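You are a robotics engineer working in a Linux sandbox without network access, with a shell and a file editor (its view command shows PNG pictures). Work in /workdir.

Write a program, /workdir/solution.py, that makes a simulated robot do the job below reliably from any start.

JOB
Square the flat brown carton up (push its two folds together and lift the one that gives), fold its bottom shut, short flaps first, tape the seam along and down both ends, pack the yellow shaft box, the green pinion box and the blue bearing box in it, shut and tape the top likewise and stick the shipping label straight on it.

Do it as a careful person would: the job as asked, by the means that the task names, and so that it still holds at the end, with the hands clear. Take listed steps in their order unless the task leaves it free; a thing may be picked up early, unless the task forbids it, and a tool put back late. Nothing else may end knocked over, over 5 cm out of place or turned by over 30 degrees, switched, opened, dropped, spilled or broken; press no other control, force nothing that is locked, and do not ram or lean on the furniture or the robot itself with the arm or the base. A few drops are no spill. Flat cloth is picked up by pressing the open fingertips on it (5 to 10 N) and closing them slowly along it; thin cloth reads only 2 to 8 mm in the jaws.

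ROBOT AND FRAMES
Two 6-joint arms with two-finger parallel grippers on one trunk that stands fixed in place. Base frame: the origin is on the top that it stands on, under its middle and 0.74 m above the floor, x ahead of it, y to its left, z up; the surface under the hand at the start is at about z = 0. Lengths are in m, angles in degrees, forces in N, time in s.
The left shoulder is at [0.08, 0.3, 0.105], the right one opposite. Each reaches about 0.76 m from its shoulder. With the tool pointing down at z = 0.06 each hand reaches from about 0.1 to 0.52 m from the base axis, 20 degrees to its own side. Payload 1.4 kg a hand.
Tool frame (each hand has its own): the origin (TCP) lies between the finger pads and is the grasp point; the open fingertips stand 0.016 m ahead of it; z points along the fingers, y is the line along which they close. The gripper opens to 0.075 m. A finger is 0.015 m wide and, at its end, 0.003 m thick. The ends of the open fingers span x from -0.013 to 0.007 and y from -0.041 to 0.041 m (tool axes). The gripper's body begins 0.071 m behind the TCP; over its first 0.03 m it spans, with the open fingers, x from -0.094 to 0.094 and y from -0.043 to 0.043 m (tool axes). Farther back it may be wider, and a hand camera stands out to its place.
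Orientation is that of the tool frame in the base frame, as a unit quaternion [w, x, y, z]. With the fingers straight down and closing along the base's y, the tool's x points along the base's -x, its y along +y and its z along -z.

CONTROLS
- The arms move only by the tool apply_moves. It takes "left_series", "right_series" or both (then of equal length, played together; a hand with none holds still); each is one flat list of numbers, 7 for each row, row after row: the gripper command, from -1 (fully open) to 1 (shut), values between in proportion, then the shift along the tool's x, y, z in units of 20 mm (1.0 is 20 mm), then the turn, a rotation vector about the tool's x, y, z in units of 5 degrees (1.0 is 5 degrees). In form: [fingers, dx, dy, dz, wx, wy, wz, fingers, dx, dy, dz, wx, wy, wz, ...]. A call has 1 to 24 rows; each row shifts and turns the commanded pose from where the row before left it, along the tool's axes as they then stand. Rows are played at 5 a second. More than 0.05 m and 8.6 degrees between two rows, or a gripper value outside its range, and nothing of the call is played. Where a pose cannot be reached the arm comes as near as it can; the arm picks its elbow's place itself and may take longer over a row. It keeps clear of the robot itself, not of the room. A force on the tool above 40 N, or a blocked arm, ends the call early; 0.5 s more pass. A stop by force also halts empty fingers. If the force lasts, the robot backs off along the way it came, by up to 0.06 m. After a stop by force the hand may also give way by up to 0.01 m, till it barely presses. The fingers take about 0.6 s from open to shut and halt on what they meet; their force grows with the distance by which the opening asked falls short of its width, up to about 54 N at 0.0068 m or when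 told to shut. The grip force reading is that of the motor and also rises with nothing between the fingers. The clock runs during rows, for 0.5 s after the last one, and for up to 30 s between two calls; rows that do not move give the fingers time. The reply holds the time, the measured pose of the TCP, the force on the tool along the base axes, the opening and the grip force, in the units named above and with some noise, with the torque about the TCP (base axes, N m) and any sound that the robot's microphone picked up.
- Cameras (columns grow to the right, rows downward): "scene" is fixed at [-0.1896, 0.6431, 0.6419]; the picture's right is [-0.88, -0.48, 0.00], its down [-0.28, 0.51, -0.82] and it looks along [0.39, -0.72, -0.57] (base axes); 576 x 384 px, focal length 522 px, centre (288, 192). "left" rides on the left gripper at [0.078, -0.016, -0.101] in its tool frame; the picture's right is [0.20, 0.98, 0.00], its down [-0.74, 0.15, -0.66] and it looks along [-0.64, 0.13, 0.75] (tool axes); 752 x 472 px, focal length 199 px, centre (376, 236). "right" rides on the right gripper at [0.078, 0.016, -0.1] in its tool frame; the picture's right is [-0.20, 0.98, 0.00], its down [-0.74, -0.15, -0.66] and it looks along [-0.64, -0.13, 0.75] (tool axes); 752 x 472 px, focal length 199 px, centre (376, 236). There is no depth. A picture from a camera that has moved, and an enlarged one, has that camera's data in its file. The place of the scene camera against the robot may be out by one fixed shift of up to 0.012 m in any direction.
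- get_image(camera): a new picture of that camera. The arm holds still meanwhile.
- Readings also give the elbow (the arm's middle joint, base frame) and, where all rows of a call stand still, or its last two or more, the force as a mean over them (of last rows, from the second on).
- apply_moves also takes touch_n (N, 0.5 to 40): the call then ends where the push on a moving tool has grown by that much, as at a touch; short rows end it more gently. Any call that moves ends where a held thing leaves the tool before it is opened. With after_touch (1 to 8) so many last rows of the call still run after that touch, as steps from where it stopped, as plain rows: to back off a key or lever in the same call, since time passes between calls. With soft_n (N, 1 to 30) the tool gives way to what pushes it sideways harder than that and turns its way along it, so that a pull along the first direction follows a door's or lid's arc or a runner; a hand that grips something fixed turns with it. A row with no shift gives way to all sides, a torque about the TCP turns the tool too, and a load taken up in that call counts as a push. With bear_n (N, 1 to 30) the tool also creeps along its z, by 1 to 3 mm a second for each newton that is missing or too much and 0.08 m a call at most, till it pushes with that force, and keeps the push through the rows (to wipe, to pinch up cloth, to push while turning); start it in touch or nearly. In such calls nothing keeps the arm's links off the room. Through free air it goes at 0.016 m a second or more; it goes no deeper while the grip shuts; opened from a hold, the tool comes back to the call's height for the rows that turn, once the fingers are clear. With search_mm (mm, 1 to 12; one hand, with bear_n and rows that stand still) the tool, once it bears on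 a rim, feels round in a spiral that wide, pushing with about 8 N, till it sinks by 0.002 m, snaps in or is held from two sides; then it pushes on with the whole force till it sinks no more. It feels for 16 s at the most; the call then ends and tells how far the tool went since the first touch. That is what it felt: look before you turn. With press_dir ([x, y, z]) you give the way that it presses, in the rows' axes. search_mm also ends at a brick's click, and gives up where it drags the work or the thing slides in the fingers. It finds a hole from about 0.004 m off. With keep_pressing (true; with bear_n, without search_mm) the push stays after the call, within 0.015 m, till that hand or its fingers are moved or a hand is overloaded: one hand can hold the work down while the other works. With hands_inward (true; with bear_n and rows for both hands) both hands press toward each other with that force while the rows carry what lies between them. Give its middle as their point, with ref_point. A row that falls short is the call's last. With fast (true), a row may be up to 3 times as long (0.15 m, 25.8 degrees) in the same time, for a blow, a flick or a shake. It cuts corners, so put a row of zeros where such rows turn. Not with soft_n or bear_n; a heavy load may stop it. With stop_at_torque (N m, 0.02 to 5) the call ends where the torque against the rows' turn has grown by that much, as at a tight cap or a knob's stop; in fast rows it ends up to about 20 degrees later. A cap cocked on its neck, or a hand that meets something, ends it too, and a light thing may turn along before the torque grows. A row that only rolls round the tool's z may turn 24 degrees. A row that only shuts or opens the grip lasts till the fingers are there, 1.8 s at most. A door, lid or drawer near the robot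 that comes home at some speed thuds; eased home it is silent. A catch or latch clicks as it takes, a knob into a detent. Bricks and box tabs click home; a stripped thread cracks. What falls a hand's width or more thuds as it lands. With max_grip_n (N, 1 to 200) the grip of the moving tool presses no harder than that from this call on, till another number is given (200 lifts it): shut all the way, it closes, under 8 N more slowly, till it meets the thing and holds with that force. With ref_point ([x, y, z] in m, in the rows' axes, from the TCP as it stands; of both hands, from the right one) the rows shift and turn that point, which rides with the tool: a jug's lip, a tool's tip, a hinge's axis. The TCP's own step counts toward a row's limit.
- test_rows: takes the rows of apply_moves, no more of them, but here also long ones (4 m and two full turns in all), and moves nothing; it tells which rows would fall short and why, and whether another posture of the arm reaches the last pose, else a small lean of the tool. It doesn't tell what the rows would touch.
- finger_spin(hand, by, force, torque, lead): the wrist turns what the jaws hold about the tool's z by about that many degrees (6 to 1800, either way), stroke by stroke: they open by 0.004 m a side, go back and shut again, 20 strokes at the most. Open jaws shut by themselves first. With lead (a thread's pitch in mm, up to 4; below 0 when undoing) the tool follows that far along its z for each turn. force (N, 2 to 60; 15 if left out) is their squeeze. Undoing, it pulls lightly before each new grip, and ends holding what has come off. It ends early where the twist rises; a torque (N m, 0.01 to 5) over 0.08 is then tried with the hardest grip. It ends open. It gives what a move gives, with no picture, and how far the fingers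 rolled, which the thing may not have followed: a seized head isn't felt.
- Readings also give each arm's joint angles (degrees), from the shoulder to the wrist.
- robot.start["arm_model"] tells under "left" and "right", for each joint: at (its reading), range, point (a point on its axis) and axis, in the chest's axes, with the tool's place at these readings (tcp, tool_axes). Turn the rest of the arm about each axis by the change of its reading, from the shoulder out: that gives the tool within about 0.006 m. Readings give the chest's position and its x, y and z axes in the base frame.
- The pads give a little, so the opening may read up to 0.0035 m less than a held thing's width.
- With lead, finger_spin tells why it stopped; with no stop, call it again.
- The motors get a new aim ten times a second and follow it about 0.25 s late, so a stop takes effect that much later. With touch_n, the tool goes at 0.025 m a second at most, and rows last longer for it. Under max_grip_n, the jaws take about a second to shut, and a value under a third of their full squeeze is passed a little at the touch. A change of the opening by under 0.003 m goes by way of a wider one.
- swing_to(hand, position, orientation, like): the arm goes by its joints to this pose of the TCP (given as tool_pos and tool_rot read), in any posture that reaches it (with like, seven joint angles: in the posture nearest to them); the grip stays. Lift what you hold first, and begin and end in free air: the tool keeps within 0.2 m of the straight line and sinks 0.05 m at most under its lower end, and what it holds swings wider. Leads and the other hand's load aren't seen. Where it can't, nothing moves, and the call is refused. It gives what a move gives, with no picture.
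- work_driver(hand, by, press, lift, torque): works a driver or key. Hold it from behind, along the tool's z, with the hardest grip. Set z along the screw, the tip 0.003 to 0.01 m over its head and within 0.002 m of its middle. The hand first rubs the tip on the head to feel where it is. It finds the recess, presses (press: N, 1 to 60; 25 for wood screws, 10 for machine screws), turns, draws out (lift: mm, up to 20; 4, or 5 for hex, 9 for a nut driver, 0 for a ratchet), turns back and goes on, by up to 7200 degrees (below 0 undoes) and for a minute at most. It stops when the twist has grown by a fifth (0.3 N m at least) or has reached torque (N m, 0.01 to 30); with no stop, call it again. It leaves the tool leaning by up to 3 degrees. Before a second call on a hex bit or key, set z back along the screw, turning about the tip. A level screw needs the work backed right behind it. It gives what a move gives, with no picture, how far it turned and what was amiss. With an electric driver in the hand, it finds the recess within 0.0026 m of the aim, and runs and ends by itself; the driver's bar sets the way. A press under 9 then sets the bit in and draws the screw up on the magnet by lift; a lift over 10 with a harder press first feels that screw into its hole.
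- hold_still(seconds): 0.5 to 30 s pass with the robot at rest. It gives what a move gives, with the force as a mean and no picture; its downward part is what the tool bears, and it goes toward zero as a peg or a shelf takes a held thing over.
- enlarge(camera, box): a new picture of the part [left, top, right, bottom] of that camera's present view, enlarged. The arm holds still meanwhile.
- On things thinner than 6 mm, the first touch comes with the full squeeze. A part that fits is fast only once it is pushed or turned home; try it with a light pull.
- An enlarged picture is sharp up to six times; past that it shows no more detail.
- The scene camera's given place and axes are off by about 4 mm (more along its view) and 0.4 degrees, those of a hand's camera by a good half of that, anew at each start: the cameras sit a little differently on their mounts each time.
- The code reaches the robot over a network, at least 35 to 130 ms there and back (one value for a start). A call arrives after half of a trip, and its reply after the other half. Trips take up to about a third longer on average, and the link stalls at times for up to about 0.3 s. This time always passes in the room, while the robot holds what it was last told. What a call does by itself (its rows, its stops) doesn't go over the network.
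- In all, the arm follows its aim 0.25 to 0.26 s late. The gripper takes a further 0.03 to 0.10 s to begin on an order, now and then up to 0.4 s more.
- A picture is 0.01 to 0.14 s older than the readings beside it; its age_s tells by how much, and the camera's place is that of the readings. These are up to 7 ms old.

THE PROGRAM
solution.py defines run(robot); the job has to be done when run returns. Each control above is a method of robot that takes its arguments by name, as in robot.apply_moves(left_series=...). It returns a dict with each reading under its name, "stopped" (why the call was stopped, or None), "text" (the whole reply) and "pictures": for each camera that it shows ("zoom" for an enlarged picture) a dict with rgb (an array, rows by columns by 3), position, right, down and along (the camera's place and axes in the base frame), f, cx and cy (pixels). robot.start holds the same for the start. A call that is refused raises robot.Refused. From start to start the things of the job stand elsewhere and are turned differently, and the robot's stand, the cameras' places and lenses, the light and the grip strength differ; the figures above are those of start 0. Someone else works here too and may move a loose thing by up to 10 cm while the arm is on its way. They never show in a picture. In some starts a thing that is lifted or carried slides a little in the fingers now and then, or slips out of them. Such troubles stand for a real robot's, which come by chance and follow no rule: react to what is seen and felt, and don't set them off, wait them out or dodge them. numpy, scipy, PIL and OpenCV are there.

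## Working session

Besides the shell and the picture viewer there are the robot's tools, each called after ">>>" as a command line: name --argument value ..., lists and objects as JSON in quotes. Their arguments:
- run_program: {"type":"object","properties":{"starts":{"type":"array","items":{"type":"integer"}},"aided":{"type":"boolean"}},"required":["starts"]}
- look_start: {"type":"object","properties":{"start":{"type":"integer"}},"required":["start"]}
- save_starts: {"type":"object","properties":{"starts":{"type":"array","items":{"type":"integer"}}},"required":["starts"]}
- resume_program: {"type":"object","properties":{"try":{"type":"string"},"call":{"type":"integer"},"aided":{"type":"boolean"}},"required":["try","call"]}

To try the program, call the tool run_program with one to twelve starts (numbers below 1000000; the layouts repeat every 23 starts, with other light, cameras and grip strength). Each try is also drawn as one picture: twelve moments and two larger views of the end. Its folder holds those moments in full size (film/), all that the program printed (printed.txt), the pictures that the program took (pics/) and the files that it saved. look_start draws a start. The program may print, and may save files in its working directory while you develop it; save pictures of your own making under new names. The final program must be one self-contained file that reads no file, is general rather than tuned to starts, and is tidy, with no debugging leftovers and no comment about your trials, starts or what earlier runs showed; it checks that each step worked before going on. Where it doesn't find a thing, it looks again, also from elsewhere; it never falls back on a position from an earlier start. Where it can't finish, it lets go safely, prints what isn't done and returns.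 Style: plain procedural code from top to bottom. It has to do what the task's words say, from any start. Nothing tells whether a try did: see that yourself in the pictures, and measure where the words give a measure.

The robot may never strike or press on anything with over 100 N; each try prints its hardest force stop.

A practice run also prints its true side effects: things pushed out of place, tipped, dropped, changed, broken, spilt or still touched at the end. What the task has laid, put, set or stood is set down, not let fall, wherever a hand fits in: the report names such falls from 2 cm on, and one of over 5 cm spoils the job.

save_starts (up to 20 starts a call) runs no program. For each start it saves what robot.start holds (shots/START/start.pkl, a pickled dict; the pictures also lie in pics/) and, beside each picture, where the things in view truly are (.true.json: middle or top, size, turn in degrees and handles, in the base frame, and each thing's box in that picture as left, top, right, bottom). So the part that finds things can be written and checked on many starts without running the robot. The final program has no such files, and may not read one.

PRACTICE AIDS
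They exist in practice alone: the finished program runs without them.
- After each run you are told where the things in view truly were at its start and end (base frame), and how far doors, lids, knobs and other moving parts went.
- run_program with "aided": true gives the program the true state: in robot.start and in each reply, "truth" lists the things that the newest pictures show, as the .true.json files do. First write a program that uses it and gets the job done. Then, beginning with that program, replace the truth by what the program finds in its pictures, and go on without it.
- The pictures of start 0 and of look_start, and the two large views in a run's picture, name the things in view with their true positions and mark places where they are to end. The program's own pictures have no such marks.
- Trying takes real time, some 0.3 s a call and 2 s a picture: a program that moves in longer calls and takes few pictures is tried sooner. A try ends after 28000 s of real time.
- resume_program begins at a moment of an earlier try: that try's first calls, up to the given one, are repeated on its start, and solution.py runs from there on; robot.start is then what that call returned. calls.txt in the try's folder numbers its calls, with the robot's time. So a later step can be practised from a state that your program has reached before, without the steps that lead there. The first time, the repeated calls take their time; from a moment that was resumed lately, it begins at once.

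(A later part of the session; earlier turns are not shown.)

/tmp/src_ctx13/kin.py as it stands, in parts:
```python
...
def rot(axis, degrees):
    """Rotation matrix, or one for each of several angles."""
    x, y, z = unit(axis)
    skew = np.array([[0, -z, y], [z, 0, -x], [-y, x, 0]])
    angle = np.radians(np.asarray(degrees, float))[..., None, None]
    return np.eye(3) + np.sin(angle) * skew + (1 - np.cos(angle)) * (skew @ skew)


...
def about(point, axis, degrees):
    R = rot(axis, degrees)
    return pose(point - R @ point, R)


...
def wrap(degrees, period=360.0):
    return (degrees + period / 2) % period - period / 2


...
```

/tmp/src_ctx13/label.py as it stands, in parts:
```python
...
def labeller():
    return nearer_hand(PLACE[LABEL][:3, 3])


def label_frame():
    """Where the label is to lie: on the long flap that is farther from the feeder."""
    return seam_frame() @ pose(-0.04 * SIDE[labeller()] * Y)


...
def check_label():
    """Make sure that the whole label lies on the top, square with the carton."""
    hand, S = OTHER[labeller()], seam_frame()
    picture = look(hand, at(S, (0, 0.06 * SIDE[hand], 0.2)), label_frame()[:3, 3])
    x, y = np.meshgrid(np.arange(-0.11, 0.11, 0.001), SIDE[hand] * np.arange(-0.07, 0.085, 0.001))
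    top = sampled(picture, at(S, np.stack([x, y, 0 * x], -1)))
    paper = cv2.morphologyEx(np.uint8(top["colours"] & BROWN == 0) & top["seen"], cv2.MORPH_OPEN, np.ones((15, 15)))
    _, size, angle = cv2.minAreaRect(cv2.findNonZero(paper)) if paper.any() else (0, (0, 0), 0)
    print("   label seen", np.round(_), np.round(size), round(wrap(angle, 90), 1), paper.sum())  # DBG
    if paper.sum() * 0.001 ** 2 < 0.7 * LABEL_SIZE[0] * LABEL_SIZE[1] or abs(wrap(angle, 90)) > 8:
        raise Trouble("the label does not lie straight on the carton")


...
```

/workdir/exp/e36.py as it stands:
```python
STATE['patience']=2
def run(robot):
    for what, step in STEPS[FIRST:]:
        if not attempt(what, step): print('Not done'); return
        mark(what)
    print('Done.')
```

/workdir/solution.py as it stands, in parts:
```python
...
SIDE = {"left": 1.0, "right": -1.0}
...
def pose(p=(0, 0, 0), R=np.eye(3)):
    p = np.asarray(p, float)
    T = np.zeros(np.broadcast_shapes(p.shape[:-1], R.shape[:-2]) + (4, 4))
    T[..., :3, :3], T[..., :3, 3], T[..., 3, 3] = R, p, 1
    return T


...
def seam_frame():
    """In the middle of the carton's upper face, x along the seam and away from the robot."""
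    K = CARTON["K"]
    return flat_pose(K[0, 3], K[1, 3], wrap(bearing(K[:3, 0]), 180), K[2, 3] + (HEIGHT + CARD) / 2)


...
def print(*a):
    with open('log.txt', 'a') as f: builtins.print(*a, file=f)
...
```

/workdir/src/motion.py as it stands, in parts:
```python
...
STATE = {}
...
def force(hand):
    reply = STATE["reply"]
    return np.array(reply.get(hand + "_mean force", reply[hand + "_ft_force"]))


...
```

```bash
cd /workdir && cat src/main.py && cat src/room.py && grep -n "DBG" src/*.py | grep -v "^src/dbg\|^src/aid" | cut -c1-170
```

```text
# ---------------------------------------------------------------- the job

def stand_bottom_up():
    if abs(CARTON["K"][2, 1]) > 0.9:
        square_up()
    turn_over(lying_pose(), lying_pose() @ pose(-0.03 * X, rot(X, -90)))


def stand_upright():
    """End over end, in two goes; askew in between if the hands have to pass the leaflet."""
    taped = STATE.setdefault("taped", taping_pose())
    R = STATE.setdefault("bottom up", level_pose(0)[:3, :3])
    on_end = pose(WORK + 0.042 * X, rot(Z, -14 * (LEAFLET in PLACE)) @ rot(Y, 90) @ R)
    turn_over(taped, on_end, pose(WORK, rot(Z, SEAM_HEADING) @ rot(Y, 180) @ R))


def let_go():
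    """Take the hands off the work and put down what they hold."""
    draw_back()
    if "gun rest" in STATE:
        with_gun(STATE["gun hand"])
    if len(LOAD[STATE["packer"]]):
        set_box_down(*STATE["picked"])
    for hand in SIDE:
        travel(hand, rest_pose(hand))


STEPS = [("find the things", survey),
         ("make room", make_room),
         ("square the carton up", square_up),
         ("stand it bottom up", stand_bottom_up),
         ("fold the bottom shut", fold_shut),
         ("tape the bottom", tape_seam),
         ("stand it upright", stand_upright),
         ("pack the boxes", pack),
         ("fold the top shut", fold_shut),
         ("tape the top", tape_seam),
         ("stick the label on", stick_label),
         ("put things back", put_things_back)]


def attempt(what, step):
    """Do a step; when it goes wrong, let go, look again and begin it anew. Tells whether it got done."""
    troubles = Trouble, STATE["robot"].Refused
    for tried in range(4):
        try:
            if tried and step is not survey:
                see_carton()
            step()
            return True
        except troubles as trouble:
            print(f"Could not {what}: {trouble}.")
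            import traceback; print("      at", *[f"{f.name}:{f.lineno}" for f in traceback.extract_tb(trouble.__traceback__)][1:])  # DBG
            mark("trouble")  # DBG
            if tried >= STATE.get("patience", 9): return False  # DBG
        try:
            let_go()
        except troubles as trouble:
            print(f"Could not let go: {trouble}.")
    return False


def run(robot):
    connect(robot)
    STATE.update(packer=HOLDER, packed=set())
    for k, (what, step) in enumerate(STEPS):
        if not attempt(what, step):
            print("Not done:", ", ".join(what for what, _ in STEPS[k:]))
            return
        mark(what)  # DBG
    print("Done.")


# ---------------------------------------------------------------- making room, and putting things back

def move_leaflet(goal):
    """Slide it by the two ends of its foot plate."""
    spots = {hand: np.column_stack(grid((-0.02, 0.02, 0.06), side * (LEAFLET_FOOT[1] / 2 - 0.022), 0.002)) for hand, side in SIDE.items()}
    for _ in range(4):
        before = PLACE[LEAFLET]
        if gap(before, goal)[0] < 0.02 and gap(before, goal)[1] < 6:
            return
        slide_flat(before, goal, spots, leaflet_blocks)
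        put_leaflet(goal)
        see_leaflet(overview() + [take("scene")], [blend(before, goal, s) for s in np.linspace(0, 1, 5)])
    raise Trouble("the leaflet does not slide")


def gun_lying(x, y, yaw):
    """The gun's pose on the table, given by the place where it is held."""
    return flat_pose(x, y, yaw, GUN_LEVEL) @ pose(-GUN_HOLD[:3, 3] * (1, 1, 0))


def pass_gun(giver, goal):
    """Get the gun to a place on the other hand's side, by way of a spot that both hands reach."""
    if SIDE[giver] * (PLACE[GUN] @ GUN_HOLD)[1, 3] > 0.1:
        spots = np.array([gun_lying(*place) for place in zip(*grid(np.arange(0.22, 0.39, 0.02), np.arange(-0.08, 0.09, 0.02), range(120, 241, 10)))])
        cost = np.exp(-off_blocks(np.array([carried(G, GUN_BALLS) for G in spots]), things(GUN)) / 0.02)
        for hand in SIDE:
            ways = np.array([[T, *gun_lifted(hand, T)] for T in spots @ GUN_HOLD])
            lifted = arm_balls(hand, inverse(hand, ways[:, -1])[0], carried(inv(GUN_HOLD), GUN_BALLS))
            room = np.minimum(off_blocks(lifted, things(GUN)), off_itself(hand, lifted))
            cost += awkwardness(hand, ways, 0.06, but=[GUN]) + np.exp(-room / 0.02)
        print("   hand over", (spots[cost.argmin()] @ GUN_HOLD)[:2, 3], round(bearing(spots[cost.argmin()][:3, 0])), cost.min().round(2))  # DBG
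        STATE["gun rest"] = spots[cost.argmin()]
        with_gun(giver)
        travel(giver, rest_pose(giver))
    if gap(PLACE[GUN], goal)[0] > 0.05:
        STATE["gun rest"] = goal
        with_gun(OTHER[giver])


def make_room():
    """Clear the work place, and lay the gun where the hand that tapes can take it."""
    for name in BOXES:
        if np.min(SIDE[STATE["packer"]] * outline(PLACE[name], BOXES[name])[:, 1]) < 0.27:
            set_aside(name)
    if LEAFLET in PLACE:
        move_leaflet(STATE["edge"] @ pose((-0.135, min(STATE["homes"][LEAFLET][1, 3], -0.15), 0)))
    if nearer_hand(STATE["homes"][GUN][:3, 3]) != TAPER:
        pass_gun(HOLDER, gun_lying(0.48, 0.34, -90))


def put_things_back():
    """Undo what was done to make room; the carton has to give way for that."""
    gun_passed = nearer_hand(STATE["gun home"][:3, 3]) != TAPER
    if gun_passed or LEAFLET in PLACE:
        bring(shifted(level_pose(75), (-0.03, 0.2, 0)), 0.025)
    if gun_passed:
        pass_gun(TAPER, STATE["gun home"])
    if LEAFLET in PLACE:
        see_leaflet(overview() + [take("scene")], [PLACE[LEAFLET]])
        move_leaflet(STATE["homes"][LEAFLET])
    let_go()
src/calibrate.py:65:    print("   calibration", len(i), np.mean(np.abs(misses(x)) < 0.003).round(2), *[JOINT_ERROR[h].round(1) for h in SIDE])  # DBG
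src/carton.py:69:    sh("squeeze")  # DBG
src/carton.py:71:    sh("half")  # DBG
src/carton.py:73:    sh("carried")  # DBG
src/carton.py:96:        sh("brought", [])  # DBG
src/carton.py:150:    sh("bent")  # DBG
src/carton.py:182:        sh("held")  # DBG
src/carton.py:186:    sh("free")  # DBG
src/carton.py:209:    sh("free")  # DBG
src/label.py:34:    k = np.argmin(np.abs(pinches - T).sum((1, 2))); print("   pinch", askew[k], slope[k], side[k], extra[k].round(2))  # DBG
src/label.py:41:    lab("lifted")  # DBG
src/label.py:55:    lab("pressed")  # DBG
src/label.py:67:    print("   label seen", np.round(_), np.round(size), round(wrap(angle, 90), 1), paper.sum())  # DBG
src/label.py:83:        lab("above")  # DBG
src/label.py:97:    lab("end")  # DBG
src/main.py:55:            import traceback; print("      at", *[f"{f.name}:{f.lineno}" for f in traceback.extract_tb(trouble.__traceback__)][1:])  # DBG
src/main.py:56:            mark("trouble")  # DBG
src/main.py:57:            if tried >= STATE.get("patience", 9): return False  # DBG
src/main.py:72:        mark(what)  # DBG
src/motion.py:65:        if hand not in robot.start["pictures"]: continue  # DBG
src/motion.py:79:    print("clipped", hand, T[:3, 3].round(3), q.round(0), round(margin, 1))  # DBG
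src/motion.py:119:    except STATE["robot"].Refused as e:  # DBG
src/motion.py:120:        print("   stop: refused", str(e)[:200]); return False  # DBG
src/motion.py:125:    print("   swing", hand, reply["stopped"], np.round(gap(tool(hand), T), 3))  # DBG
src/motion.py:190:        if why and "as was asked" not in why: print("   stop:", why)  # DBG
src/motion.py:226:    print("   touch", np.round(depths[1:], 4), bool(stopped))  # DBG
src/motion.py:319:    print(f"   settle {hand} {distance:.3f} {angle:.1f}")  # DBG
src/motion.py:406:    STATE["why"] = margin, dict(zip(best, room))  # DBG
src/motion.py:413:    print(f"   option {hand} {k} cost {cost[k]:.2f} margin {STATE['why'][0][k]:.0f} room {STATE['why'][1].get(k, 0):.3f}")  # DBG
src/motion.py:431:    print(f"   track {hand}", np.array(picks), cost[range(len(picks)), picks].round(1))  # DBG
src/motion.py:450:    print(f"   pair {picks['left'][i]} {picks['right'][j]} cost {costs['left'][i]:.2f} {costs['right'][j]:.2f} room {room[i, j]:.3f}")  # DBG
src/pictures.py:55:    if "truth" in reply: STATE["truth"] = reply["truth"]; SEEN.update(truth())  # DBG
src/room.py:33:        print("   hand over", (spots[cost.argmin()] @ GUN_HOLD)[:2, 3], round(bearing(spots[cost.argmin()][:3, 0])), cost.min().round(2))  # DBG
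src/see.py:74:        dbg_thing(name, T, alike, pictures)  # DBG
src/see.py:122:    dbg_thing(LEAFLET, PLACE[LEAFLET], 0, pictures)  # DBG
src/see.py:128:    print("   marks ahead", len(marks))  # DBG
src/see.py:153:    print("   edge", round(ahead, 3), yaw, round(agreement((ahead, yaw)), 3))  # DBG
src/see.py:165:    mark("calibrated")  # DBG
src/see.py:222:        print("      flaps", CARTON[end], options[merits.argmax()], (100 * merits.max() / merits[0] - 100).round(1))  # DBG
src/see.py:235:    dbg_carton(alike, CARTON)  # DBG
src/see.py:253:    print(f"   stayed {share:.3f}", np.count_nonzero((before | now) & seen_before & seen_now)) if share > 0.004 else 0  # DBG
src/see.py:263:        dbg_carton(alike, found)  # DBG
src/see.py:293:        dbg_carton(alike, found); print("   slots", [slots_show(pictures, moved(found["K"], (0, 0, a))).round(2) for a in (0, 180)])  # DBG
src/steps.py:28:        print("   pick", name, k, cost[:, k].min().round(2)) if cost[:, k].min() < 6 else 0  # DBG
src/steps.py:80:    sh("low", [hand])  # DBG
src/steps.py:94:            print("   set", name, PLACE[name][:3, 3].round(3), {k: v for k, v in truth().get(name, {}).items() if k in ("centre", "yaw", "tilt")})  # DBG
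src/steps.py:135:        print("   inside", np.round(list(shares.values()), 2))  # DBG
src/steps.py:192:    sh("dragged")  # DBG
src/steps.py:232:        print(f"   edge {10.1 - 1000 * miss:.1f}")  # DBG
src/steps.py:270:    sh("in")  # DBG
src/steps.py:273:        sh("up", [pusher])  # DBG
src/steps.py:280:    sh("90")  # DBG
src/steps.py:283:    sh("136")  # DBG
src/steps.py:289:    sh("rest", [])  # DBG
src/tape.py:38:    print("   hub", changed, np.count_nonzero(before & RED), np.count_nonzero(now & RED), np.count_nonzero(now & ORANGE))  # DBG
src/tape.py:129:            gunlog(step)  # DBG
src/tape.py:143:        if aside: print("   stop: aside", aside)  # DBG
src/tape.py:166:    sh("hold", [hand])  # DBG
src/tape.py:250:    print("   tape", "".join("#" if t else "." for t in taped[::2]))  # DBG
src/tape.py:269:        mark("tape laid")  # DBG
src/tape.py:289:        mark("flaps")  # DBG
```

```bash
cd /workdir && cat src/motion.py
```

```text
# ---------------------------------------------------------------- moving

STATE = {}
AIM, TOLD, GRIP = {}, {}, {}        # for each hand: the pose wanted, the pose told to the motors, the opening
LOAD, WEIGHT = {}, {}               # for each hand: balls that fill what it holds, and its weight
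HOME, EYE = {}, {}                  # for each hand: its pose as read at the start, and its camera's pose on it
WORLD = {}                          # for each thing: the blocks to keep clear of
STIFFNESS = np.array([80.0, 80.0, 80.0, 10.0, 10.0, 10.0])     # of the joints, N m per radian


class Slipped(Trouble):
    """A held thing left the fingers."""


class NoRoom(Trouble):
    """No posture of the arm will do."""


def note(reply):
    STATE.update(reply=reply, still=False, heard=STATE.get("heard", "") + reply.get("heard", ""))
    return reply


def pause(seconds):
    note(STATE["robot"].hold_still(seconds=seconds))
    STATE["still"] = True


def reading(hand, reply):
    w, x, y, z = reply[hand + "_tool_rot"]
    return pose(reply[hand + "_tool_pos"], Rotation.from_quat([x, y, z, w]).as_matrix())


def tool(hand):
    return as_true(hand, reading(hand, STATE["reply"]))


def opening(hand):
    return STATE["reply"][hand + "_width"]


def force(hand):
    reply = STATE["reply"]
    return np.array(reply.get(hand + "_mean force", reply[hand + "_ft_force"]))


def lag(hand, point=TIP):
    """How far a point of the tool is from where it was told to be."""
    return at(tool(hand), point) - at(AIM[hand], point)


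def carrying(hand, balls=np.zeros((0, 4)), weight=0.0):
    LOAD[hand], WEIGHT[hand] = balls, weight


def connect(robot):
    STATE["robot"] = robot
    note(robot.start)
    for hand in SIDE:
        carrying(hand)
        set_aim(hand, tool(hand))
        GRIP[hand], HOME[hand] = 0.075, reading(hand, robot.start)
        if hand not in robot.start["pictures"]: continue  # DBG
        EYE[hand] = inv(HOME[hand]) @ given_pose(robot.start["pictures"][hand])


def placing(point, R, local=TIP):
    """The tool pose with axes R that brings a point of the tool to a place."""
    return pose(point - R @ np.asarray(local, float), R)


def reachable(hand, T):
    """The pose itself, or the one that the joints' limits allow in its stead."""
    q, margin = inverse(hand, T)
    if margin >= 0.5:
        return T
    print("clipped", hand, T[:3, 3].round(3), q.round(0), round(margin, 1))  # DBG
    if margin < -15:
        raise Trouble(f"the {hand} arm does not reach")
    low, high = joint_limits(hand)
    low[2] = 24
    return forward(hand, np.clip(q, low + 0.6, high - 0.6))[0]


def pressing(hand, T, *loads):
    """The command that makes the soft arm stand at T while it exerts forces, each given with its point."""
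    q = inverse(hand, T)[0]
    _, (shoulder, elbow, wrist, centre) = forward(hand, q)
    across = heading(q[0] + 90)
    axes = np.array([Z, across, across, across, unit(np.cross(centre - wrist, across)), -T[:3, 2]])
    points = np.array([arm_base(hand), shoulder, elbow, wrist, centre, centre])
    torque = sum(np.cross(axes, point - points) @ push for point, push in loads)
    low, high = joint_limits(hand)
    return forward(hand, np.clip(q + np.degrees(torque / STIFFNESS), low + 1, high - 1))[0]


def with_load(hand, T, sign=1):
    """The command that makes up for the weight of what the hand holds (or, with -1, the outcome of a command)."""
    return pressing(hand, T, (at(T, LOAD[hand][:, :3].mean(0)), sign * WEIGHT[hand] * Z)) if WEIGHT[hand] else T


def command(hand, T):
    return as_read(hand, with_load(hand, T))


def set_aim(hand, T):
    AIM[hand], TOLD[hand] = T, command(hand, T)


def swing(hand, T):
    """Tell the hand a pose close by outright; rows only tell it steps from its last pose. Tells whether that worked."""
    told = command(hand, T)
    x, y, z, w = Rotation.from_matrix(told[:3, :3]).as_quat().tolist()
    try:
        reply = STATE["robot"].swing_to(hand=hand, position=told[:3, 3].tolist(), orientation=[w, x, y, z],
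                                        like=list(STATE["reply"][hand + "_joint angles"]))
    except STATE["robot"].Refused as e:  # DBG
        print("   stop: refused", str(e)[:200]); return False  # DBG
    except STATE["robot"].Refused:
        return False
    note(reply)
    set_aim(hand, tool(hand) if reply["stopped"] else T)
    print("   swing", hand, reply["stopped"], np.round(gap(tool(hand), T), 3))  # DBG
    return not reply["stopped"]


def aim_after_stop(hand, path, why):
    """Where the hand is now told to be, after a call was ended early."""
    number, here = re.search(r"row (\d+)", why), tool(hand)
    k = min(int(number.group(1)) if number else len(path), len(path) - 1)
    along = [blend(path[i - 1], path[i], s) for i in range(max(1, k - 2), k + 1) for s in np.linspace(0, 1, 21)]
    if "out of reach" in why:
        short = re.search(hand + r" hand out of reach.*?short by ([\d.]+) m", why)
        if not short:
            return path[k]
        reached = min(along[-21:], key=lambda T: abs(gap(T, path[k])[0] - float(short.group(1))))
        return here if gap(reached, here)[0] < 0.015 + float(short.group(1)) else reached
    nearest = min(along, key=lambda T: np.hypot(*(np.array(gap(T, here)) * (1, 0.001))))
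    if "row's line" in why:
        return nearest
    # Told to stay where it was, a loaded hand has sunk since then, unless it rests on something.
    sunk = [blend(here, with_load(hand, here), s) for s in np.linspace(0, 1, 11)]
    return with_load(hand, min(sunk, key=lambda T: min(gap(T, U)[0] for U in along[::4])), -1)


def get_over(why, paths):
    """Take note of a call that was ended early, and tell whether it is safe to go on all the same.

    An arm that only sags under the gun may count as blocked as its call ends; both hands are then sent to their aims again."""
    aims = dict(AIM)
    for hand in SIDE:
        if hand in paths or "now the measured one" in why:
            set_aim(hand, aim_after_stop(hand, paths.get(hand, [AIM[hand]] * 2), why))
    if "left the tool" in why:
        raise Slipped("it slipped out of the fingers")
    for hand, path in paths.items():
        if WEIGHT[hand] and f"row {len(path) - 1} ({hand} hand): the arm was blocked;" in why:
            go(OTHER[hand], aims[OTHER[hand]], 0.08)
            return swing(hand, aims[hand])
    return False


def row(hand, before, after):
    step = inv(before) @ after
    return [float(v) for v in (1 - GRIP[hand] / 0.0375, *(step[:3, 3] / 0.02), *(np.degrees(rotvec(step[:3, :3])) / 5))]


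def play(tracks, **options):
    """Play equally long lists of poses, one pose a row. Returns why it stopped early, or None."""
    if any(WEIGHT[hand] for hand in tracks):
        options["fast"] = True      # These rows put up with more sag under the gun than plain ones.
    count = len(next(iter(tracks.values())))
    size = int(np.ceil(count / np.ceil(count / 24)))
    for first in range(0, count, size):
        series, paths = {}, {}
        for hand, poses in tracks.items():
            paths[hand] = [AIM[hand]] + [reachable(hand, T) for T in poses[first:first + size]]
            rows = []
            for T in paths[hand][1:]:
                T = command(hand, T)
                stride = np.max(np.array(gap(TOLD[hand], T)) / (0.049, 8.5)) / (3 if options.get("fast") else 1)
                T = blend(TOLD[hand], T, 1 / stride) if stride > 1 else T
                rows += row(hand, TOLD[hand], T)
                TOLD[hand] = T
            series[hand + "_series"], AIM[hand] = rows, paths[hand][-1]
        reply = note(STATE["robot"].apply_moves(**series, **options))
        why = reply["stopped"] or "\n".join(re.findall(r"\w+ hand out of reach.*", reply["text"]))
        if why and "as was asked" not in why: print("   stop:", why)  # DBG
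        if why and not get_over(why, paths):
            return why
    return None


def move(goals, speed=0.15, turn=35.0, **options):
    """Take one or both hands along straight lines through their poses, in step with each other."""
    goals = {hand: np.reshape(poses, (-1, 4, 4)) for hand, poses in goals.items()}
    tracks = {hand: [AIM[hand]] for hand in goals}
    for k in range(len(next(iter(goals.values())))):
        gaps = np.array([gap(tracks[hand][-1], goals[hand][k]) for hand in goals])
        rows = max(1, int(np.ceil(5 * np.max(gaps / (speed, turn)) - 0.01)))
        for hand in goals:
            begin = tracks[hand][-1]
            tracks[hand] += [blend(begin, goals[hand][k], (i + 1) / rows) for i in range(rows)]
    return play({hand: poses[1:] for hand, poses in tracks.items()}, **options)


def go(hand, goals, speed=0.15, turn=35.0, **options):
    return move({hand: goals}, speed, turn, **options)


def nudge(hand, shift, speed=0.15, **options):
    return go(hand, shifted(AIM[hand], shift), speed, **options)


def feel(hand, T, way, before=0.012, beyond=0.018):
    """Bring the hand along a way on to what it should just touch at T; returns the shift at which it did."""
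    go(hand, shifted(T, -before * way))
    depths = [-1.0]
    for _ in range(6):
        stopped = go(hand, shifted(T, beyond * way), 0.025, touch_n=5)
        depths.append((at(tool(hand), TIP) - at(T, TIP)) @ way)
        if not stopped or depths[-1] - depths[-2] < 0.002:
            break
    print("   touch", np.round(depths[1:], 4), bool(stopped))  # DBG
    return depths[-1] * way


def jaws(hand, width, **options):
    GRIP[hand] = width
    play({hand: [AIM[hand]]}, **options)
    return opening(hand)


# ---------------------------------------------------------------- finding a way through free air

JOINT_WEIGHT = np.array([1.0, 1.0, 1.0, 0.8, 0.8, 0.6])


def gripper_balls(hand):
    return np.vstack([finger_balls(max(GRIP[hand], opening(hand))), palm_balls(hand), LOAD[hand]])


def body_now(hand):
    return arm_balls(hand, inverse(hand, tool(hand))[0], gripper_balls(hand))


def things(*but):
    return [b for name, blocks in WORLD.items() if name not in but for b in blocks]


def off_itself(hand, balls):
    """The gripper's distance from its own upper arm and foot, and the whole arm's from the mast."""
    return np.minimum.reduce([off_balls(balls[..., :-18, :], balls[..., -7:, :]), off_balls(balls[..., :-14, :], foot_balls(hand)),
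                              off_blocks(balls[..., :-14, :], [foot_plate(hand)]) + 0.008, off_balls(balls, MAST)]) - 0.01


def joint_line(a, b, step):
    return np.linspace(a, b, 2 + int(np.linalg.norm((b - a) * JOINT_WEIGHT) / step))


def plan(hand, target, berth, wanted=0.025):
    """Joint angles that lead to a target and keep clear of everything, as far as the two ends themselves do."""
    gripper, blocks, other = gripper_balls(hand), things(), body_now(OTHER[hand]) + (0, 0, 0, berth)
    ends = np.array([inverse(hand, AIM[hand])[0], target])

    def room(q):
        balls = arm_balls(hand, q, gripper)
        return np.stack([off_blocks(balls[:, :-3], blocks), off_table(balls), off_balls(balls, other), off_itself(hand, balls)], -1)

    def free(q):
        away = np.linalg.norm((q[:, None] - ends) * JOINT_WEIGHT, axis=-1)
        needed = np.minimum(wanted, np.min(at_ends - 0.004 + 0.0007 * away[..., None], 1))
        back, margin = inverse(hand, forward(hand, q)[0])
        return np.all(room(q) >= needed, -1) & (np.abs(back - q).max(-1) < 1) & (margin > np.minimum(1, away.min(1) - 3))

    at_ends = room(ends)
    random, (low, high) = np.random.default_rng(0), joint_limits(hand)
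    for count, spread in ((0, 0), (100, 15), (200, 30), (400, 55)):
        samples = ends[0] + random.random((count, 1)) * (ends[1] - ends[0]) + random.normal(0, spread, (count, 6))
        lifted = [inverse(hand, shifted(T, d))[0] for T in forward(hand, ends)[0] for d in (0.05 * Z, 0.12 * Z, -0.05 * T[:3, 2])]
        samples = np.clip(np.vstack([samples, lifted]), low + 3, high - 3)
        nodes = np.vstack([ends, samples[free(samples)]])
        cost = np.linalg.norm((nodes[:, None] - nodes) * JOINT_WEIGHT, axis=-1) + 8
        tried = set()
        for _ in range(30 + 2 * count):
            before = dijkstra(cost, indices=1, return_predecessors=True)[1]
            if before[0] < 0:
                break
            path = [0]
            while path[-1] != 1:
                path.append(before[path[-1]])
            for a, b in zip(path, path[1:]):
                if (a, b) not in tried and not free(joint_line(nodes[a], nodes[b], 3.0)).all():
                    cost[a, b] = cost[b, a] = 0
                    break
                tried.add((a, b))
            else:
                return nodes[path]
    if wanted > 0.01:
        return plan(hand, target, berth / 2, 0.008)
    raise Trouble(f"the {hand} arm finds no free way")


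def allowed(hand, poses):
    """Whether the robot would take the hand through some poses; it keeps a wide berth round the arm's foot."""
    there = forward(hand, np.linspace(*inverse(hand, [AIM[hand], poses[0]])[0], 10))[0]
    told = [TOLD[hand]] + [as_read(hand, T) for T in (*there[1:], *poses[1:])]
    rows = [v for A, B in zip(told, told[1:]) for v in row(hand, A, B)]
    return not re.search(r"row (9|\d\d)", STATE["robot"].test_rows(**{hand + "_series": rows})["text"])


def settle(hand):
    """In free air a light hand is where it was told to be; if it seems not to be, the reckoning has strayed."""
    distance, angle = gap(tool(hand), AIM[hand])
    if distance < 0.011 and angle < 2.4:
        return False
    print(f"   settle {hand} {distance:.3f} {angle:.1f}")  # DBG
    if not swing(hand, tool(hand)):
        set_aim(hand, tool(hand))
    return True


def travel(hand, goal):
    """Move a hand through free air to a pose or to joint angles; gently if it holds something."""
    target = inverse(hand, reachable(hand, goal))[0] if np.shape(goal) == (4, 4) else np.asarray(goal, float)
    loaded = len(LOAD[hand]) > 0
    stride = (0.026, 5.5) if WEIGHT[hand] else (0.04, 7.6) if loaded else (0.06, 13.0)
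    strayed = False
    for berth in (0.0, 0.02, 0.05):
        strayed = settle(hand) or strayed
        corners = plan(hand, target, berth)
        poses = []
        for a, b in zip(corners, corners[1:]):
            fine = forward(hand, np.linspace(a, b, 11))[0]
            steps = np.array([gap(A, B) for A, B in zip(fine, fine[1:])]) / stride
            rows = int(np.ceil(max(10 * steps.max(), np.abs(b - a).max() / 14, 0.1)))
            poses += list(forward(hand, np.linspace(a, b, rows + 1)[1:])[0])
        if not play({hand: poses}, fast=not loaded):
            if strayed and settle(hand):
                go(hand, poses[-1])
            return
        strayed = True
    raise Trouble(f"the {hand} arm met something on its way")


def raised(hand, T, height):
    """A pose so much higher, with the fingers leaning outward as far as the reach asks for."""
    across = heading(bearing(T[:3, 3] - arm_base(hand)) - 90)
    lean, yaw = grid(np.arange(0, 61, 2), np.arange(-40, 41, 5))
    options = pose(T[:3, 3] + height * Z, rot(across, lean) @ rot(Z, yaw) @ T[:3, :3])
    return options[np.argmax(np.minimum(inverse(hand, options)[1], 7) - (lean + 3 * np.abs(yaw)) / 100)]


def mirrored(hand, q):
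    """A posture of the left arm, or its like for the right one."""
    return np.multiply(q, (SIDE[hand], 1, 1, 1, SIDE[hand], SIDE[hand]))


def rest_pose(hand):
    """High beside the work place, with the camera looking at it."""
    return mirrored(hand, (20, -25, 75, 80, -50, -100))


def draw_back():
    """Stop pressing, and take the empty hands off whatever they may touch."""
    move({hand: tool(hand) for hand in SIDE}, 0.08)
    for hand in SIDE:
        if not len(LOAD[hand]) and off_blocks(body_now(hand)[:-14], things() + [block(pose(), (3, 3, 0))]) < 0.02:
            go(hand, raised(hand, AIM[hand] @ pose(-0.025 * Z), 0.02), 0.08)


# ---------------------------------------------------------------- choosing how to hold the hand

def touching(point, R, push, width):
    """The tool poses with axes R at which the fingers, coming along push, just touch at a point."""
    balls = finger_balls(width)[:8]
    way = np.einsum("...ji,...j->...i", R, np.broadcast_to(push, R.shape[:-1]))
    ahead = np.max(way @ balls[:, :3].T + balls[:, 3], -1) - way @ TIP
    return placing(point - ahead[..., None] * push, R)


def awkwardness(hand, options, width, blocks=None, others=None, but=("carton",)):
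    """For each option (a row of poses) how near it comes to joint limits and to things.

    For each pose there may be blocks that only the fingers are to touch, and the other arm's balls."""
    gripper = np.vstack([finger_balls(width), palm_balls(hand)])
    may_touch = np.maximum(0, 0.028 - 0.25 * (TIP[2] - gripper[:, 2]))
    q, margin = inverse(hand, options)
    margin = np.minimum.reduce([margin, 82 - np.abs(q[..., 4]), 170 - q[..., 2]])
    margin = np.where(np.abs(np.diff(q, axis=1)).max((1, 2), initial=0) > 75, -90, margin.min(1))
    cost = 100 - margin
    best = np.argsort(-margin)[:600]
    best = best[margin[best] > 0]
    room = np.ones(len(best))
    for k in range(options.shape[1] if len(best) else 0):
        balls = arm_balls(hand, q[best, k], gripper)
        itself = off_itself(hand, balls)
        room = np.minimum.reduce([room, np.where(itself < 0.002, -1, itself), off_blocks(balls[:, :-3], things(*but)) - 0.002])
        balls[:, :len(gripper), 3] -= may_touch
        room = np.minimum.reduce([room, off_blocks(balls[:, :-3], blocks[k] if blocks else []), off_table(balls)])
        if others is not None:
            room = np.minimum(room, off_balls(balls, others[k]))
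    cost[best] = np.exp(-margin[best] / 9) + np.exp(-np.maximum(room, -0.03) / 0.009)
    STATE["why"] = margin, dict(zip(best, room))  # DBG
    return cost


def best_option(hand, options, width, blocks=None, others=None, extra=0.0, but=("carton",)):
    cost = awkwardness(hand, options, width, blocks, others, but) + extra
    k = np.argmin(cost)
    print(f"   option {hand} {k} cost {cost[k]:.2f} margin {STATE['why'][0][k]:.0f} room {STATE['why'][1].get(k, 0):.3f}")  # DBG
    if cost[k] > 6:
        raise NoRoom(f"the {hand} hand has no room")
    return options[k]


def best_track(hand, options, width, extra):
    """For each waypoint which of its optional poses to take, so that the joints move little in between."""
    cost = extra + np.array([awkwardness(hand, poses[:, None], width) for poses in options])
    q = inverse(hand, options)[0]
    total, before = cost[0], []
    for k in range(1, len(options)):
        steps = total[:, None] + np.sum(((q[k - 1, :, None, 3:] - q[k, None, :, 3:]) / 70) ** 2, -1)
        before.append(np.argmin(steps, 0))
        total = np.min(steps, 0) + cost[k]
    picks = [np.argmin(total)]
    for links in reversed(before):
        picks.insert(0, links[picks[0]])
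    print(f"   track {hand}", np.array(picks), cost[range(len(picks)), picks].round(1))  # DBG
    if cost[range(len(picks)), picks].max() > 6:
        raise NoRoom(f"the {hand} hand has no room")
    return picks


def best_pair(options, width, blocks, extra, but=("carton",)):
    """One option for each hand, so that the two also keep clear of each other."""
    costs, picks, bodies = {}, {}, {}
    for hand in SIDE:
        cost = awkwardness(hand, options[hand], width, blocks, but=but) + extra[hand]
        order = np.argsort(cost)[:400]
        picks[hand] = np.concatenate([order[:12], order[12:60:4], order[60::16]])
        costs[hand] = cost[picks[hand]]
        gripper = np.vstack([finger_balls(width)[::2], palm_balls(hand)])
        bodies[hand] = arm_balls(hand, inverse(hand, options[hand][picks[hand]])[0], gripper)[..., :-10, :]
    room = np.array([off_balls(body, bodies["right"]).min(-1) for body in bodies["left"]])
    total = costs["left"][:, None] + costs["right"] + np.exp(-np.maximum(room - 0.008, -0.03) / 0.009)
    i, j = np.unravel_index(np.argmin(total), total.shape)
    print(f"   pair {picks['left'][i]} {picks['right'][j]} cost {costs['left'][i]:.2f} {costs['right'][j]:.2f} room {room[i, j]:.3f}")  # DBG
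    if total[i, j] > 8:
        raise NoRoom("the hands have no room")
    return {"left": options["left"][picks["left"][i]], "right": options["right"][picks["right"][j]]}
```

```bash
cd /workdir && cat src/kin.py | head -60; cat src/dbg.py src/dbgtail.py
```

```text
import re

import cv2
import numpy as np
from scipy.optimize import least_squares
from scipy.sparse.csgraph import dijkstra
from scipy.spatial.transform import Rotation

X, Y, Z = np.eye(3)
SIDE = {"left": 1.0, "right": -1.0}
OTHER = {"left": "right", "right": "left"}


class Trouble(Exception):
    """A step did not work."""


# ---------------------------------------------------------------- poses

def unit(v):
    v = np.asarray(v, float)
    return v / np.maximum(np.linalg.norm(v, axis=-1, keepdims=True), 1e-12)


def rot(axis, degrees):
    """Rotation matrix, or one for each of several angles."""
    x, y, z = unit(axis)
    skew = np.array([[0, -z, y], [z, 0, -x], [-y, x, 0]])
    angle = np.radians(np.asarray(degrees, float))[..., None, None]
    return np.eye(3) + np.sin(angle) * skew + (1 - np.cos(angle)) * (skew @ skew)


def rotvec(R):
    return Rotation.from_matrix(R).as_rotvec()


def turned_by(vector):
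    return cv2.Rodrigues(np.asarray(vector, float))[0]


def pose(p=(0, 0, 0), R=np.eye(3)):
    p = np.asarray(p, float)
    T = np.zeros(np.broadcast_shapes(p.shape[:-1], R.shape[:-2]) + (4, 4))
    T[..., :3, :3], T[..., :3, 3], T[..., 3, 3] = R, p, 1
    return T


def inv(T):
    return pose(-T[:3, :3].T @ T[:3, 3], T[:3, :3].T)


def at(T, points):
    return np.asarray(points, float) @ T[:3, :3].T + T[:3, 3]


def shifted(T, d):
    return pose(T[..., :3, 3] + d, T[..., :3, :3])


def about(point, axis, degrees):

import time, pickle, json
np.set_printoptions(precision=4, suppress=True, linewidth=200)
T0 = time.time()
import builtins
def print(*a):
    with open('log.txt', 'a') as f: builtins.print(*a, file=f)
SEEN = {}
def truth():
    t = {t['name'].replace('flat brown carton','c'): t for t in STATE.get('truth') or []}
    return t
_note = note
def note(reply):
    if 'truth' in reply:
        STATE['truth'] = reply['truth']; SEEN.update(truth())
    odd = [l for l in reply['text'].splitlines() if not re.match(r'(heard: (rip|snap|, )*$|clock|left_|right_|chest|stopped|stops so far|(left|right) joints allow)', l)]
    if odd: print('   TEXT', f"{reply['clock']:.0f}", ' / '.join(odd)[:300])
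    return _note(reply)
REC = []
_play = play
def play(tracks, **o):
    snap(STATE['robot'].n)
    why = _play(tracks, **o)
    r = STATE['reply']
    for h in tracks: REC.append((h, r['clock'], AIM[h], tool(h), r[h+'_ft_force'], r[h+'_ft_torque'], why))
    return why
WN = ('right','front','left','back')
CT = dict(corner=2.0, bottom=[0.]*4, top=[0.]*4)
def true_carton():
    """K, corner, bottom, top from the truth"""
    t = truth()
    for n in ('left','right','back'):
        if f'c {n} wall' in t: CT['corner'] = 180 - t[f'c {n} wall']['now'] if n == 'back' else t[f'c {n} wall']['now']
    for e in ('bottom','top'):
        for k, n in enumerate(WN):
            if f'c {n} {e} flap' in t: CT[e][k] = t[f'c {n} {e} flap']['now']
    B = carton_blocks(pose(), CT['corner'], CT['bottom'], CT['top']); a, b = [], []
    for k, n in enumerate(WN):
        w = t.get('c' if n == 'front' else f'c {n} wall')
        if w: a.append(B[k][0][:3,3]); b.append(w['centre'])
        for j, e, s in ((4,'bottom',-1),(8,'top',1)):
            w = t.get(f'c {n} {e} flap')
            if w:
                a += [B[j+k][0][:3,3], at(B[j+k][0], -s*FLAP/2*Z)]; b += [w['centre'], w['pivot']]
    if len(a) >= 4:
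        a, b = np.array(a), np.array(b)
        if np.linalg.svd(a - a.mean(0))[1][1] > 0.03:
            R, rs = Rotation.align_vectors(b - b.mean(0), a - a.mean(0)); R = R.as_matrix()
            CT['K'] = pose(b.mean(0) - R @ a.mean(0), R); CT['res'] = rs; CT['fresh'] = True
            return CT
    CT['fresh'] = False
    return CT
def cs():
    c = true_carton(); t = truth()
    if not c['fresh']: return '(no carton)'
    K = c['K']; f = lambda e: ','.join(f"{c[e][k]:.0f}" + ('' if f'c {n} {e} flap' in t else '?') for k, n in enumerate(WN))
    up = K[2,:3]; k = np.argmax(np.abs(up))
    return f"K{K[:3,3].round(3)} yaw{bearing(K[:3,0] if k else K[:3,1]):.0f} up{'+' if up[k]>0 else '-'}{'xyz'[k]}~{np.degrees(np.arccos(min(1,abs(up[k])))):.0f} c{c['corner']:.0f} b[{f('bottom')}] t[{f('top')}]" + (f" RES{c['res']:.3f}" if c['res'] > 0.008 else '')
def sh(tag, hands=('left','right'), things=True):
    r = STATE['reply']
    s = f"[{r['clock']:.0f}s/{time.time()-T0:.0f}] {tag}:"
    for h in hands:
        s += f" {h[0]}{np.round(at(tool(h),TIP),3)} e{np.round(lag(h)*1000).astype(int)} {gap(tool(h),AIM[h])[1]:.0f}d F{np.round(force(h)).astype(int)}" + (f" w{opening(h):.4f}" if abs(opening(h)-GRIP[h])>0.001 else '')
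    print(re.sub(r' +', ' ', s + (' | ' + cs() if things and truth() else '')).replace('[ ','['))
def zoom(p, size=0.5):
    sc = STATE.get('scene0')
    if sc is None:
        sc = STATE['robot'].start['pictures'].get('scene')
        sc = dict(sc, pose=camera_pose(dict(sc,camera='scene'))) if sc else take('scene')
        STATE['scene0'] = sc
    u, v = project(sc, p); w = size / 2 * sc['f'] / np.linalg.norm(sc['pose'][:3,3] - p); w = min(w, 288); h = w * 2 / 3
    u = np.clip(u, w, 576 - w); v = np.clip(v, h, 384 - h)
    return take('scene', [u - w, v - h, u + w, v + h])
def tp(p, head=0, tilt=0, roll=0):
    return pose(p, pointing(head, tilt, roll))
def chk(hand, Ts):
    for T in np.reshape(Ts, (-1,4,4)):
        q, m = inverse(hand, T)
        if m < 1: print('UNREACHABLE', hand, T[:3,3], q.round(0), round(m,1))
    return Ts
KNOWN=('yellow shaft box','green pinion box','blue bearing box','label feeder','leaflet','shipping label')
def others():
    for n,t in truth().items():
        if n not in KNOWN and n != 'red tape gun' and not n.startswith('c ') and n!='c': print('      ',{k:v for k,v in t.items() if k not in ('size','foot_top_z') or 'gun' not in n})
    r=STATE['reply']; e={k: v for k, v in r.items() if k not in ('truth','text','pictures','clock','stopped') and not k.startswith(('left','right','chest','stop'))}
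    if e: print('      ',e)
def true_world():
    for n, t in SEEN.items():
        if n != 'c' and not n.startswith('c ') and 'size' in t and 'centre' in t: WORLD[n] = [block(pose(t['centre'], rot(Z, t['yaw'])), t['size'])]
    c = true_carton()
    if 'K' in c: WORLD['carton'] = carton_blocks(c['K'], c['corner'], c['bottom'], c['top'])
    return c
L, R = ['left'], ['right']
def sync():
    c = true_world()
    if not c['fresh']: take('scene'); c = true_world()
    set_carton(K=c['K'], corner=c['corner'], bottom=list(c['bottom']), top=list(c['top'])); return c['K']
def pic(size=0.7): zoom(CARTON['K'][:3,3]+0.05*Z,size)
def wait(t): note(STATE['robot'].hold_still(seconds=t))
def gunlog(step):
    h=TAPER; S=seam_frame(); G=inv(S)@tool(h)@inv(STATE['gun hold']); t=truth().get('red tape gun'); c=true_carton()
    print(re.sub(r' +',' ',f"#{STATE['robot'].n} d{((G[:3,3]-(step[0],0,step[1]))*1000).round()} a{np.degrees(np.arctan2(-G[2,0],-G[0,0])):.0f} err{t and (1000*(at(inv(S),t['centre'])-at(G,(-.1415,.0505,0)))).round()} K{(at(inv(S),c['K'][:3,3])[:2]*1000).round()} {wrap(bearing(c['K'][:3,0])-bearing(S[:3,0]),180):.0f} {STATE['reply'].get('heard','')}".replace('. ',' ').replace('.]',']').replace('[ ','[')))
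PICS = []
_take = take
def take(camera, box=None):
    p = _take(camera, box); r = STATE['reply']
    c = true_carton() if STATE.get('truth') else {}
    PICS.append(dict({k: v for k, v in p.items() if np.size(v) < 50}, n=getattr(STATE['robot'], 'n', 0), tag=STATE.get('tag'), box=box, truth=truth(), carton=pickle.loads(pickle.dumps(c)),
                     reply={k: v for k, v in r.items() if k not in ('pictures', 'truth', 'text')}))
    return p
def true_pose(name, T=None):
    t = (T or SEEN).get({GUN: 'red tape gun'}.get(name, name))
    if not t: return None
    P = pose(t['centre'], rot(Z, t['yaw'] + 90 * (name in (LABEL, LEAFLET))))
    return P @ pose([0.1415, -0.0505, 0]) if name == GUN else P
def dbg_thing(name, T, alike, pictures):
    U = true_pose(name); c = (-0.18, 0.03, 0) if name == GUN else (0, 0, 0)
    print('   saw', name, pictures[0]['camera'] if len(pictures) == 1 else len(pictures), T[:2, 3].round(3), f'{alike:.2f}', *(() if U is None else ('err', ((at(T, c) - at(U, c))[:2] * 1000).round().astype(int), round(wrap(bearing(T[:3, 0]) - bearing(U[:3, 0])), 1))))
def lab(tag):
    t=truth().get('shipping label'); S=seam_frame()
    print('   label',tag,t and ((1000*at(inv(S),t['centre'])).round(), round(wrap(t['yaw']-bearing(S[:3,0]),90)), t['tilt'], t['foot_top_z']),STATE['reply'].get('heard',''), round(opening(labeller()),4))
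def dbg_carton(alike, found):
    c = STATE.get('true carton') or (true_carton() if STATE.get('truth') else {}); s = f"   carton {alike:.2f} c{found['corner']:.0f}"
    if c.get('fresh'): s += f" err {((found['K'][:3,3]-c['K'][:3,3])*1000).round().astype(int)} {np.degrees(rotvec(found['K'][:3,:3]@c['K'][:3,:3].T)).round().astype(int)} c{found['corner']-c['corner']:.1f}"
    else: s += f" {found['K'][:3,3].round(3)} {bearing(found['K'][:3,0]):.0f}"
    print(s)

_run = run
SNAPS = {}
def snap(n):
    keep = {k: v for k, v in STATE.items() if k not in ('robot', 'reply', 'why', 'scene0', 'truth')}
    if 'scene' in keep: keep['scene'] = {k: v for k, v in keep['scene'].items() if np.size(v) < 50}
    SNAPS[n] = pickle.dumps({'n': n, 'STATE': keep, **{k: globals()[k] for k in ('AIM', 'TOLD', 'WEIGHT', 'GRIP', 'LOAD', 'WORLD', 'CARTON', 'PLACE', 'SEEN', 'CT', 'HOME', 'EYE', 'JOINT_ERROR', 'BASE_ERROR', 'CAMERA_ERROR', 'TINT') if k in globals()}})
class Counting:
    def __init__(s, robot, n): s.__dict__.update(robot=robot, n=n, start=robot.start, Refused=robot.Refused)
    def __getattr__(s, name):
        def call(**k):
            s.n in SNAPS or snap(s.n); reply = getattr(s.robot, name)(**k); s.n += 1
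            return reply
        return call
def mark(tag): STATE['tag'] = tag; print(f"== call {STATE['robot'].n}: {tag}")
def run(robot):
    import traceback, base64, zlib
    saved = pickle.loads(zlib.decompress(base64.b64decode(SAVED))) if 'SAVED' in globals() else None
    robot = Counting(robot, saved['n'] if saved else 0)
    if saved:
        connect(robot)
        for k, v in saved.items():
            if k != 'n': globals()[k].update(v)
        if 'TOLD' not in saved: TOLD.update({h: as_read(h, AIM[h]) for h in SIDE})
    try: _run(robot)
    except Exception: print(''.join([l for l in traceback.format_exc().splitlines(True) if '^^' not in l and '~~' not in l][-9:])[-1200:])
    snap(robot.n); mark('end')
    pickle.dump(REC, open('rec.pkl', 'wb')); pickle.dump(SNAPS, open('snaps.pkl', 'wb')); pickle.dump(PICS, open('pics.pkl', 'wb'))
```

```bash
cd /workdir && python3 - <<'P'
import re
s=open('src/label.py').read()
s=s.replace("return seam_frame() @ pose(-0.04 * SIDE[labeller()] * Y)","return seam_frame() @ pose(-(0.04 * SIDE[labeller()] + 0.005) * Y)")
open('src/label.py','w').write(s)
P
cat > final.sh <<'E'
#!/bin/bash
cd /workdir
cat $(cat parts.txt) | grep -v '# DBG$' > solution.py
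python3 -c "import ast;ast.parse(open('/workdir/solution.py').read())"
python3 -m pyflakes solution.py 2>/dev/null
wc solution.py; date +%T
E
chmod +x final.sh; ./final.sh; grep -n least_squares solution.py; python3 - <<'P'
import ast,builtins,re
src=open('/workdir/solution.py').read()
t=ast.parse(src)
top=set()
for n in t.body:
    if isinstance(n,(ast.FunctionDef,ast.ClassDef)): top.add(n.name)
    elif isinstance(n,ast.Assign):
        for x in ast.walk(n):
            if isinstance(x,ast.Name) and isinstance(x.ctx,ast.Store): top.add(x.id)
    elif isinstance(n,(ast.Import,ast.ImportFrom)):
        for a in n.names: top.add((a.asname or a.name).split('.')[0])
loads=[x.id for x in ast.walk(t) if isinstance(x,ast.Name) and isinstance(x.ctx,ast.Load)]
print('unused',[n for n in top if n not in loads])
import symtable
def walk(s):
    for y in s.get_symbols():
        if y.is_global() and y.is_referenced() and y.get_name() not in top and not hasattr(builtins,y.get_name()): print('undefined',y.get_name(),s.get_name())
    for c in s.get_children(): walk(c)
walk(symtable.symtable(src,'s','exec'))
for f in ast.walk(t):
    if isinstance(f,ast.FunctionDef):
        st={x.id for x in ast.walk(f) if isinstance(x,ast.Name) and isinstance(x.ctx,ast.Store)}|{a.arg for a in f.args.args}
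        ld={x.id for x in ast.walk(f) if isinstance(x,ast.Name) and isinstance(x.ctx,ast.Load)}
        if st-ld-{'_'}: print('unused local',f.name,st-ld-{'_'})
print(max(len(l) for l in src.splitlines()))
P
./mk.sh exp/e33.py
```

```text
  2355  13902 106803 solution.py
11:24:33
5:from scipy.optimize import least_squares
unused ['force', 'least_squares', 'about', 'run']
unused local check_label {'size'}
172
11:24:33
```

```bash
cd /workdir && grep -n -A4 "^def about" src/kin.py && grep -n "about(\|least_squares" *.py src/*.py exp/e33.py exp/e36.py | grep -v "^solution" | cut -c1-100
```

```text
60:def about(point, axis, degrees):
61-    R = rot(axis, degrees)
62-    return pose(point - R @ point, R)
63-
64-
src/kin.py:5:from scipy.optimize import least_squares
src/kin.py:60:def about(point, axis, degrees):
```

```bash
cd /workdir && python3 - <<'P'
def sub(f,a,b):
    s=open(f).read(); assert s.count(a)==1,(f,a,s.count(a)); open(f,'w').write(s.replace(a,b))
sub('src/kin.py','from scipy.optimize import least_squares\n','')
sub('src/kin.py','''def about(point, axis, degrees):
    R = rot(axis, degrees)
    return pose(point - R @ point, R)


''','')
F='''def force(hand):
    reply = STATE["reply"]
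    return np.array(reply.get(hand + "_mean force", reply[hand + "_ft_force"]))


'''
sub('src/motion.py',F,'')
open('src/dbg.py','a').write(F)
sub('src/label.py','''    _, size, angle = cv2.minAreaRect(cv2.findNonZero(paper)) if paper.any() else (0, (0, 0), 0)
    print("   label seen", np.round(_), np.round(size), round(wrap(angle, 90), 1), paper.sum())  # DBG''','''    angle = cv2.minAreaRect(cv2.findNonZero(paper))[2] if paper.any() else 0
    print("   label seen", round(wrap(angle, 90), 1), paper.sum())  # DBG''')
P
./mk.sh exp/e33.py
```

```text
11:24:44
```

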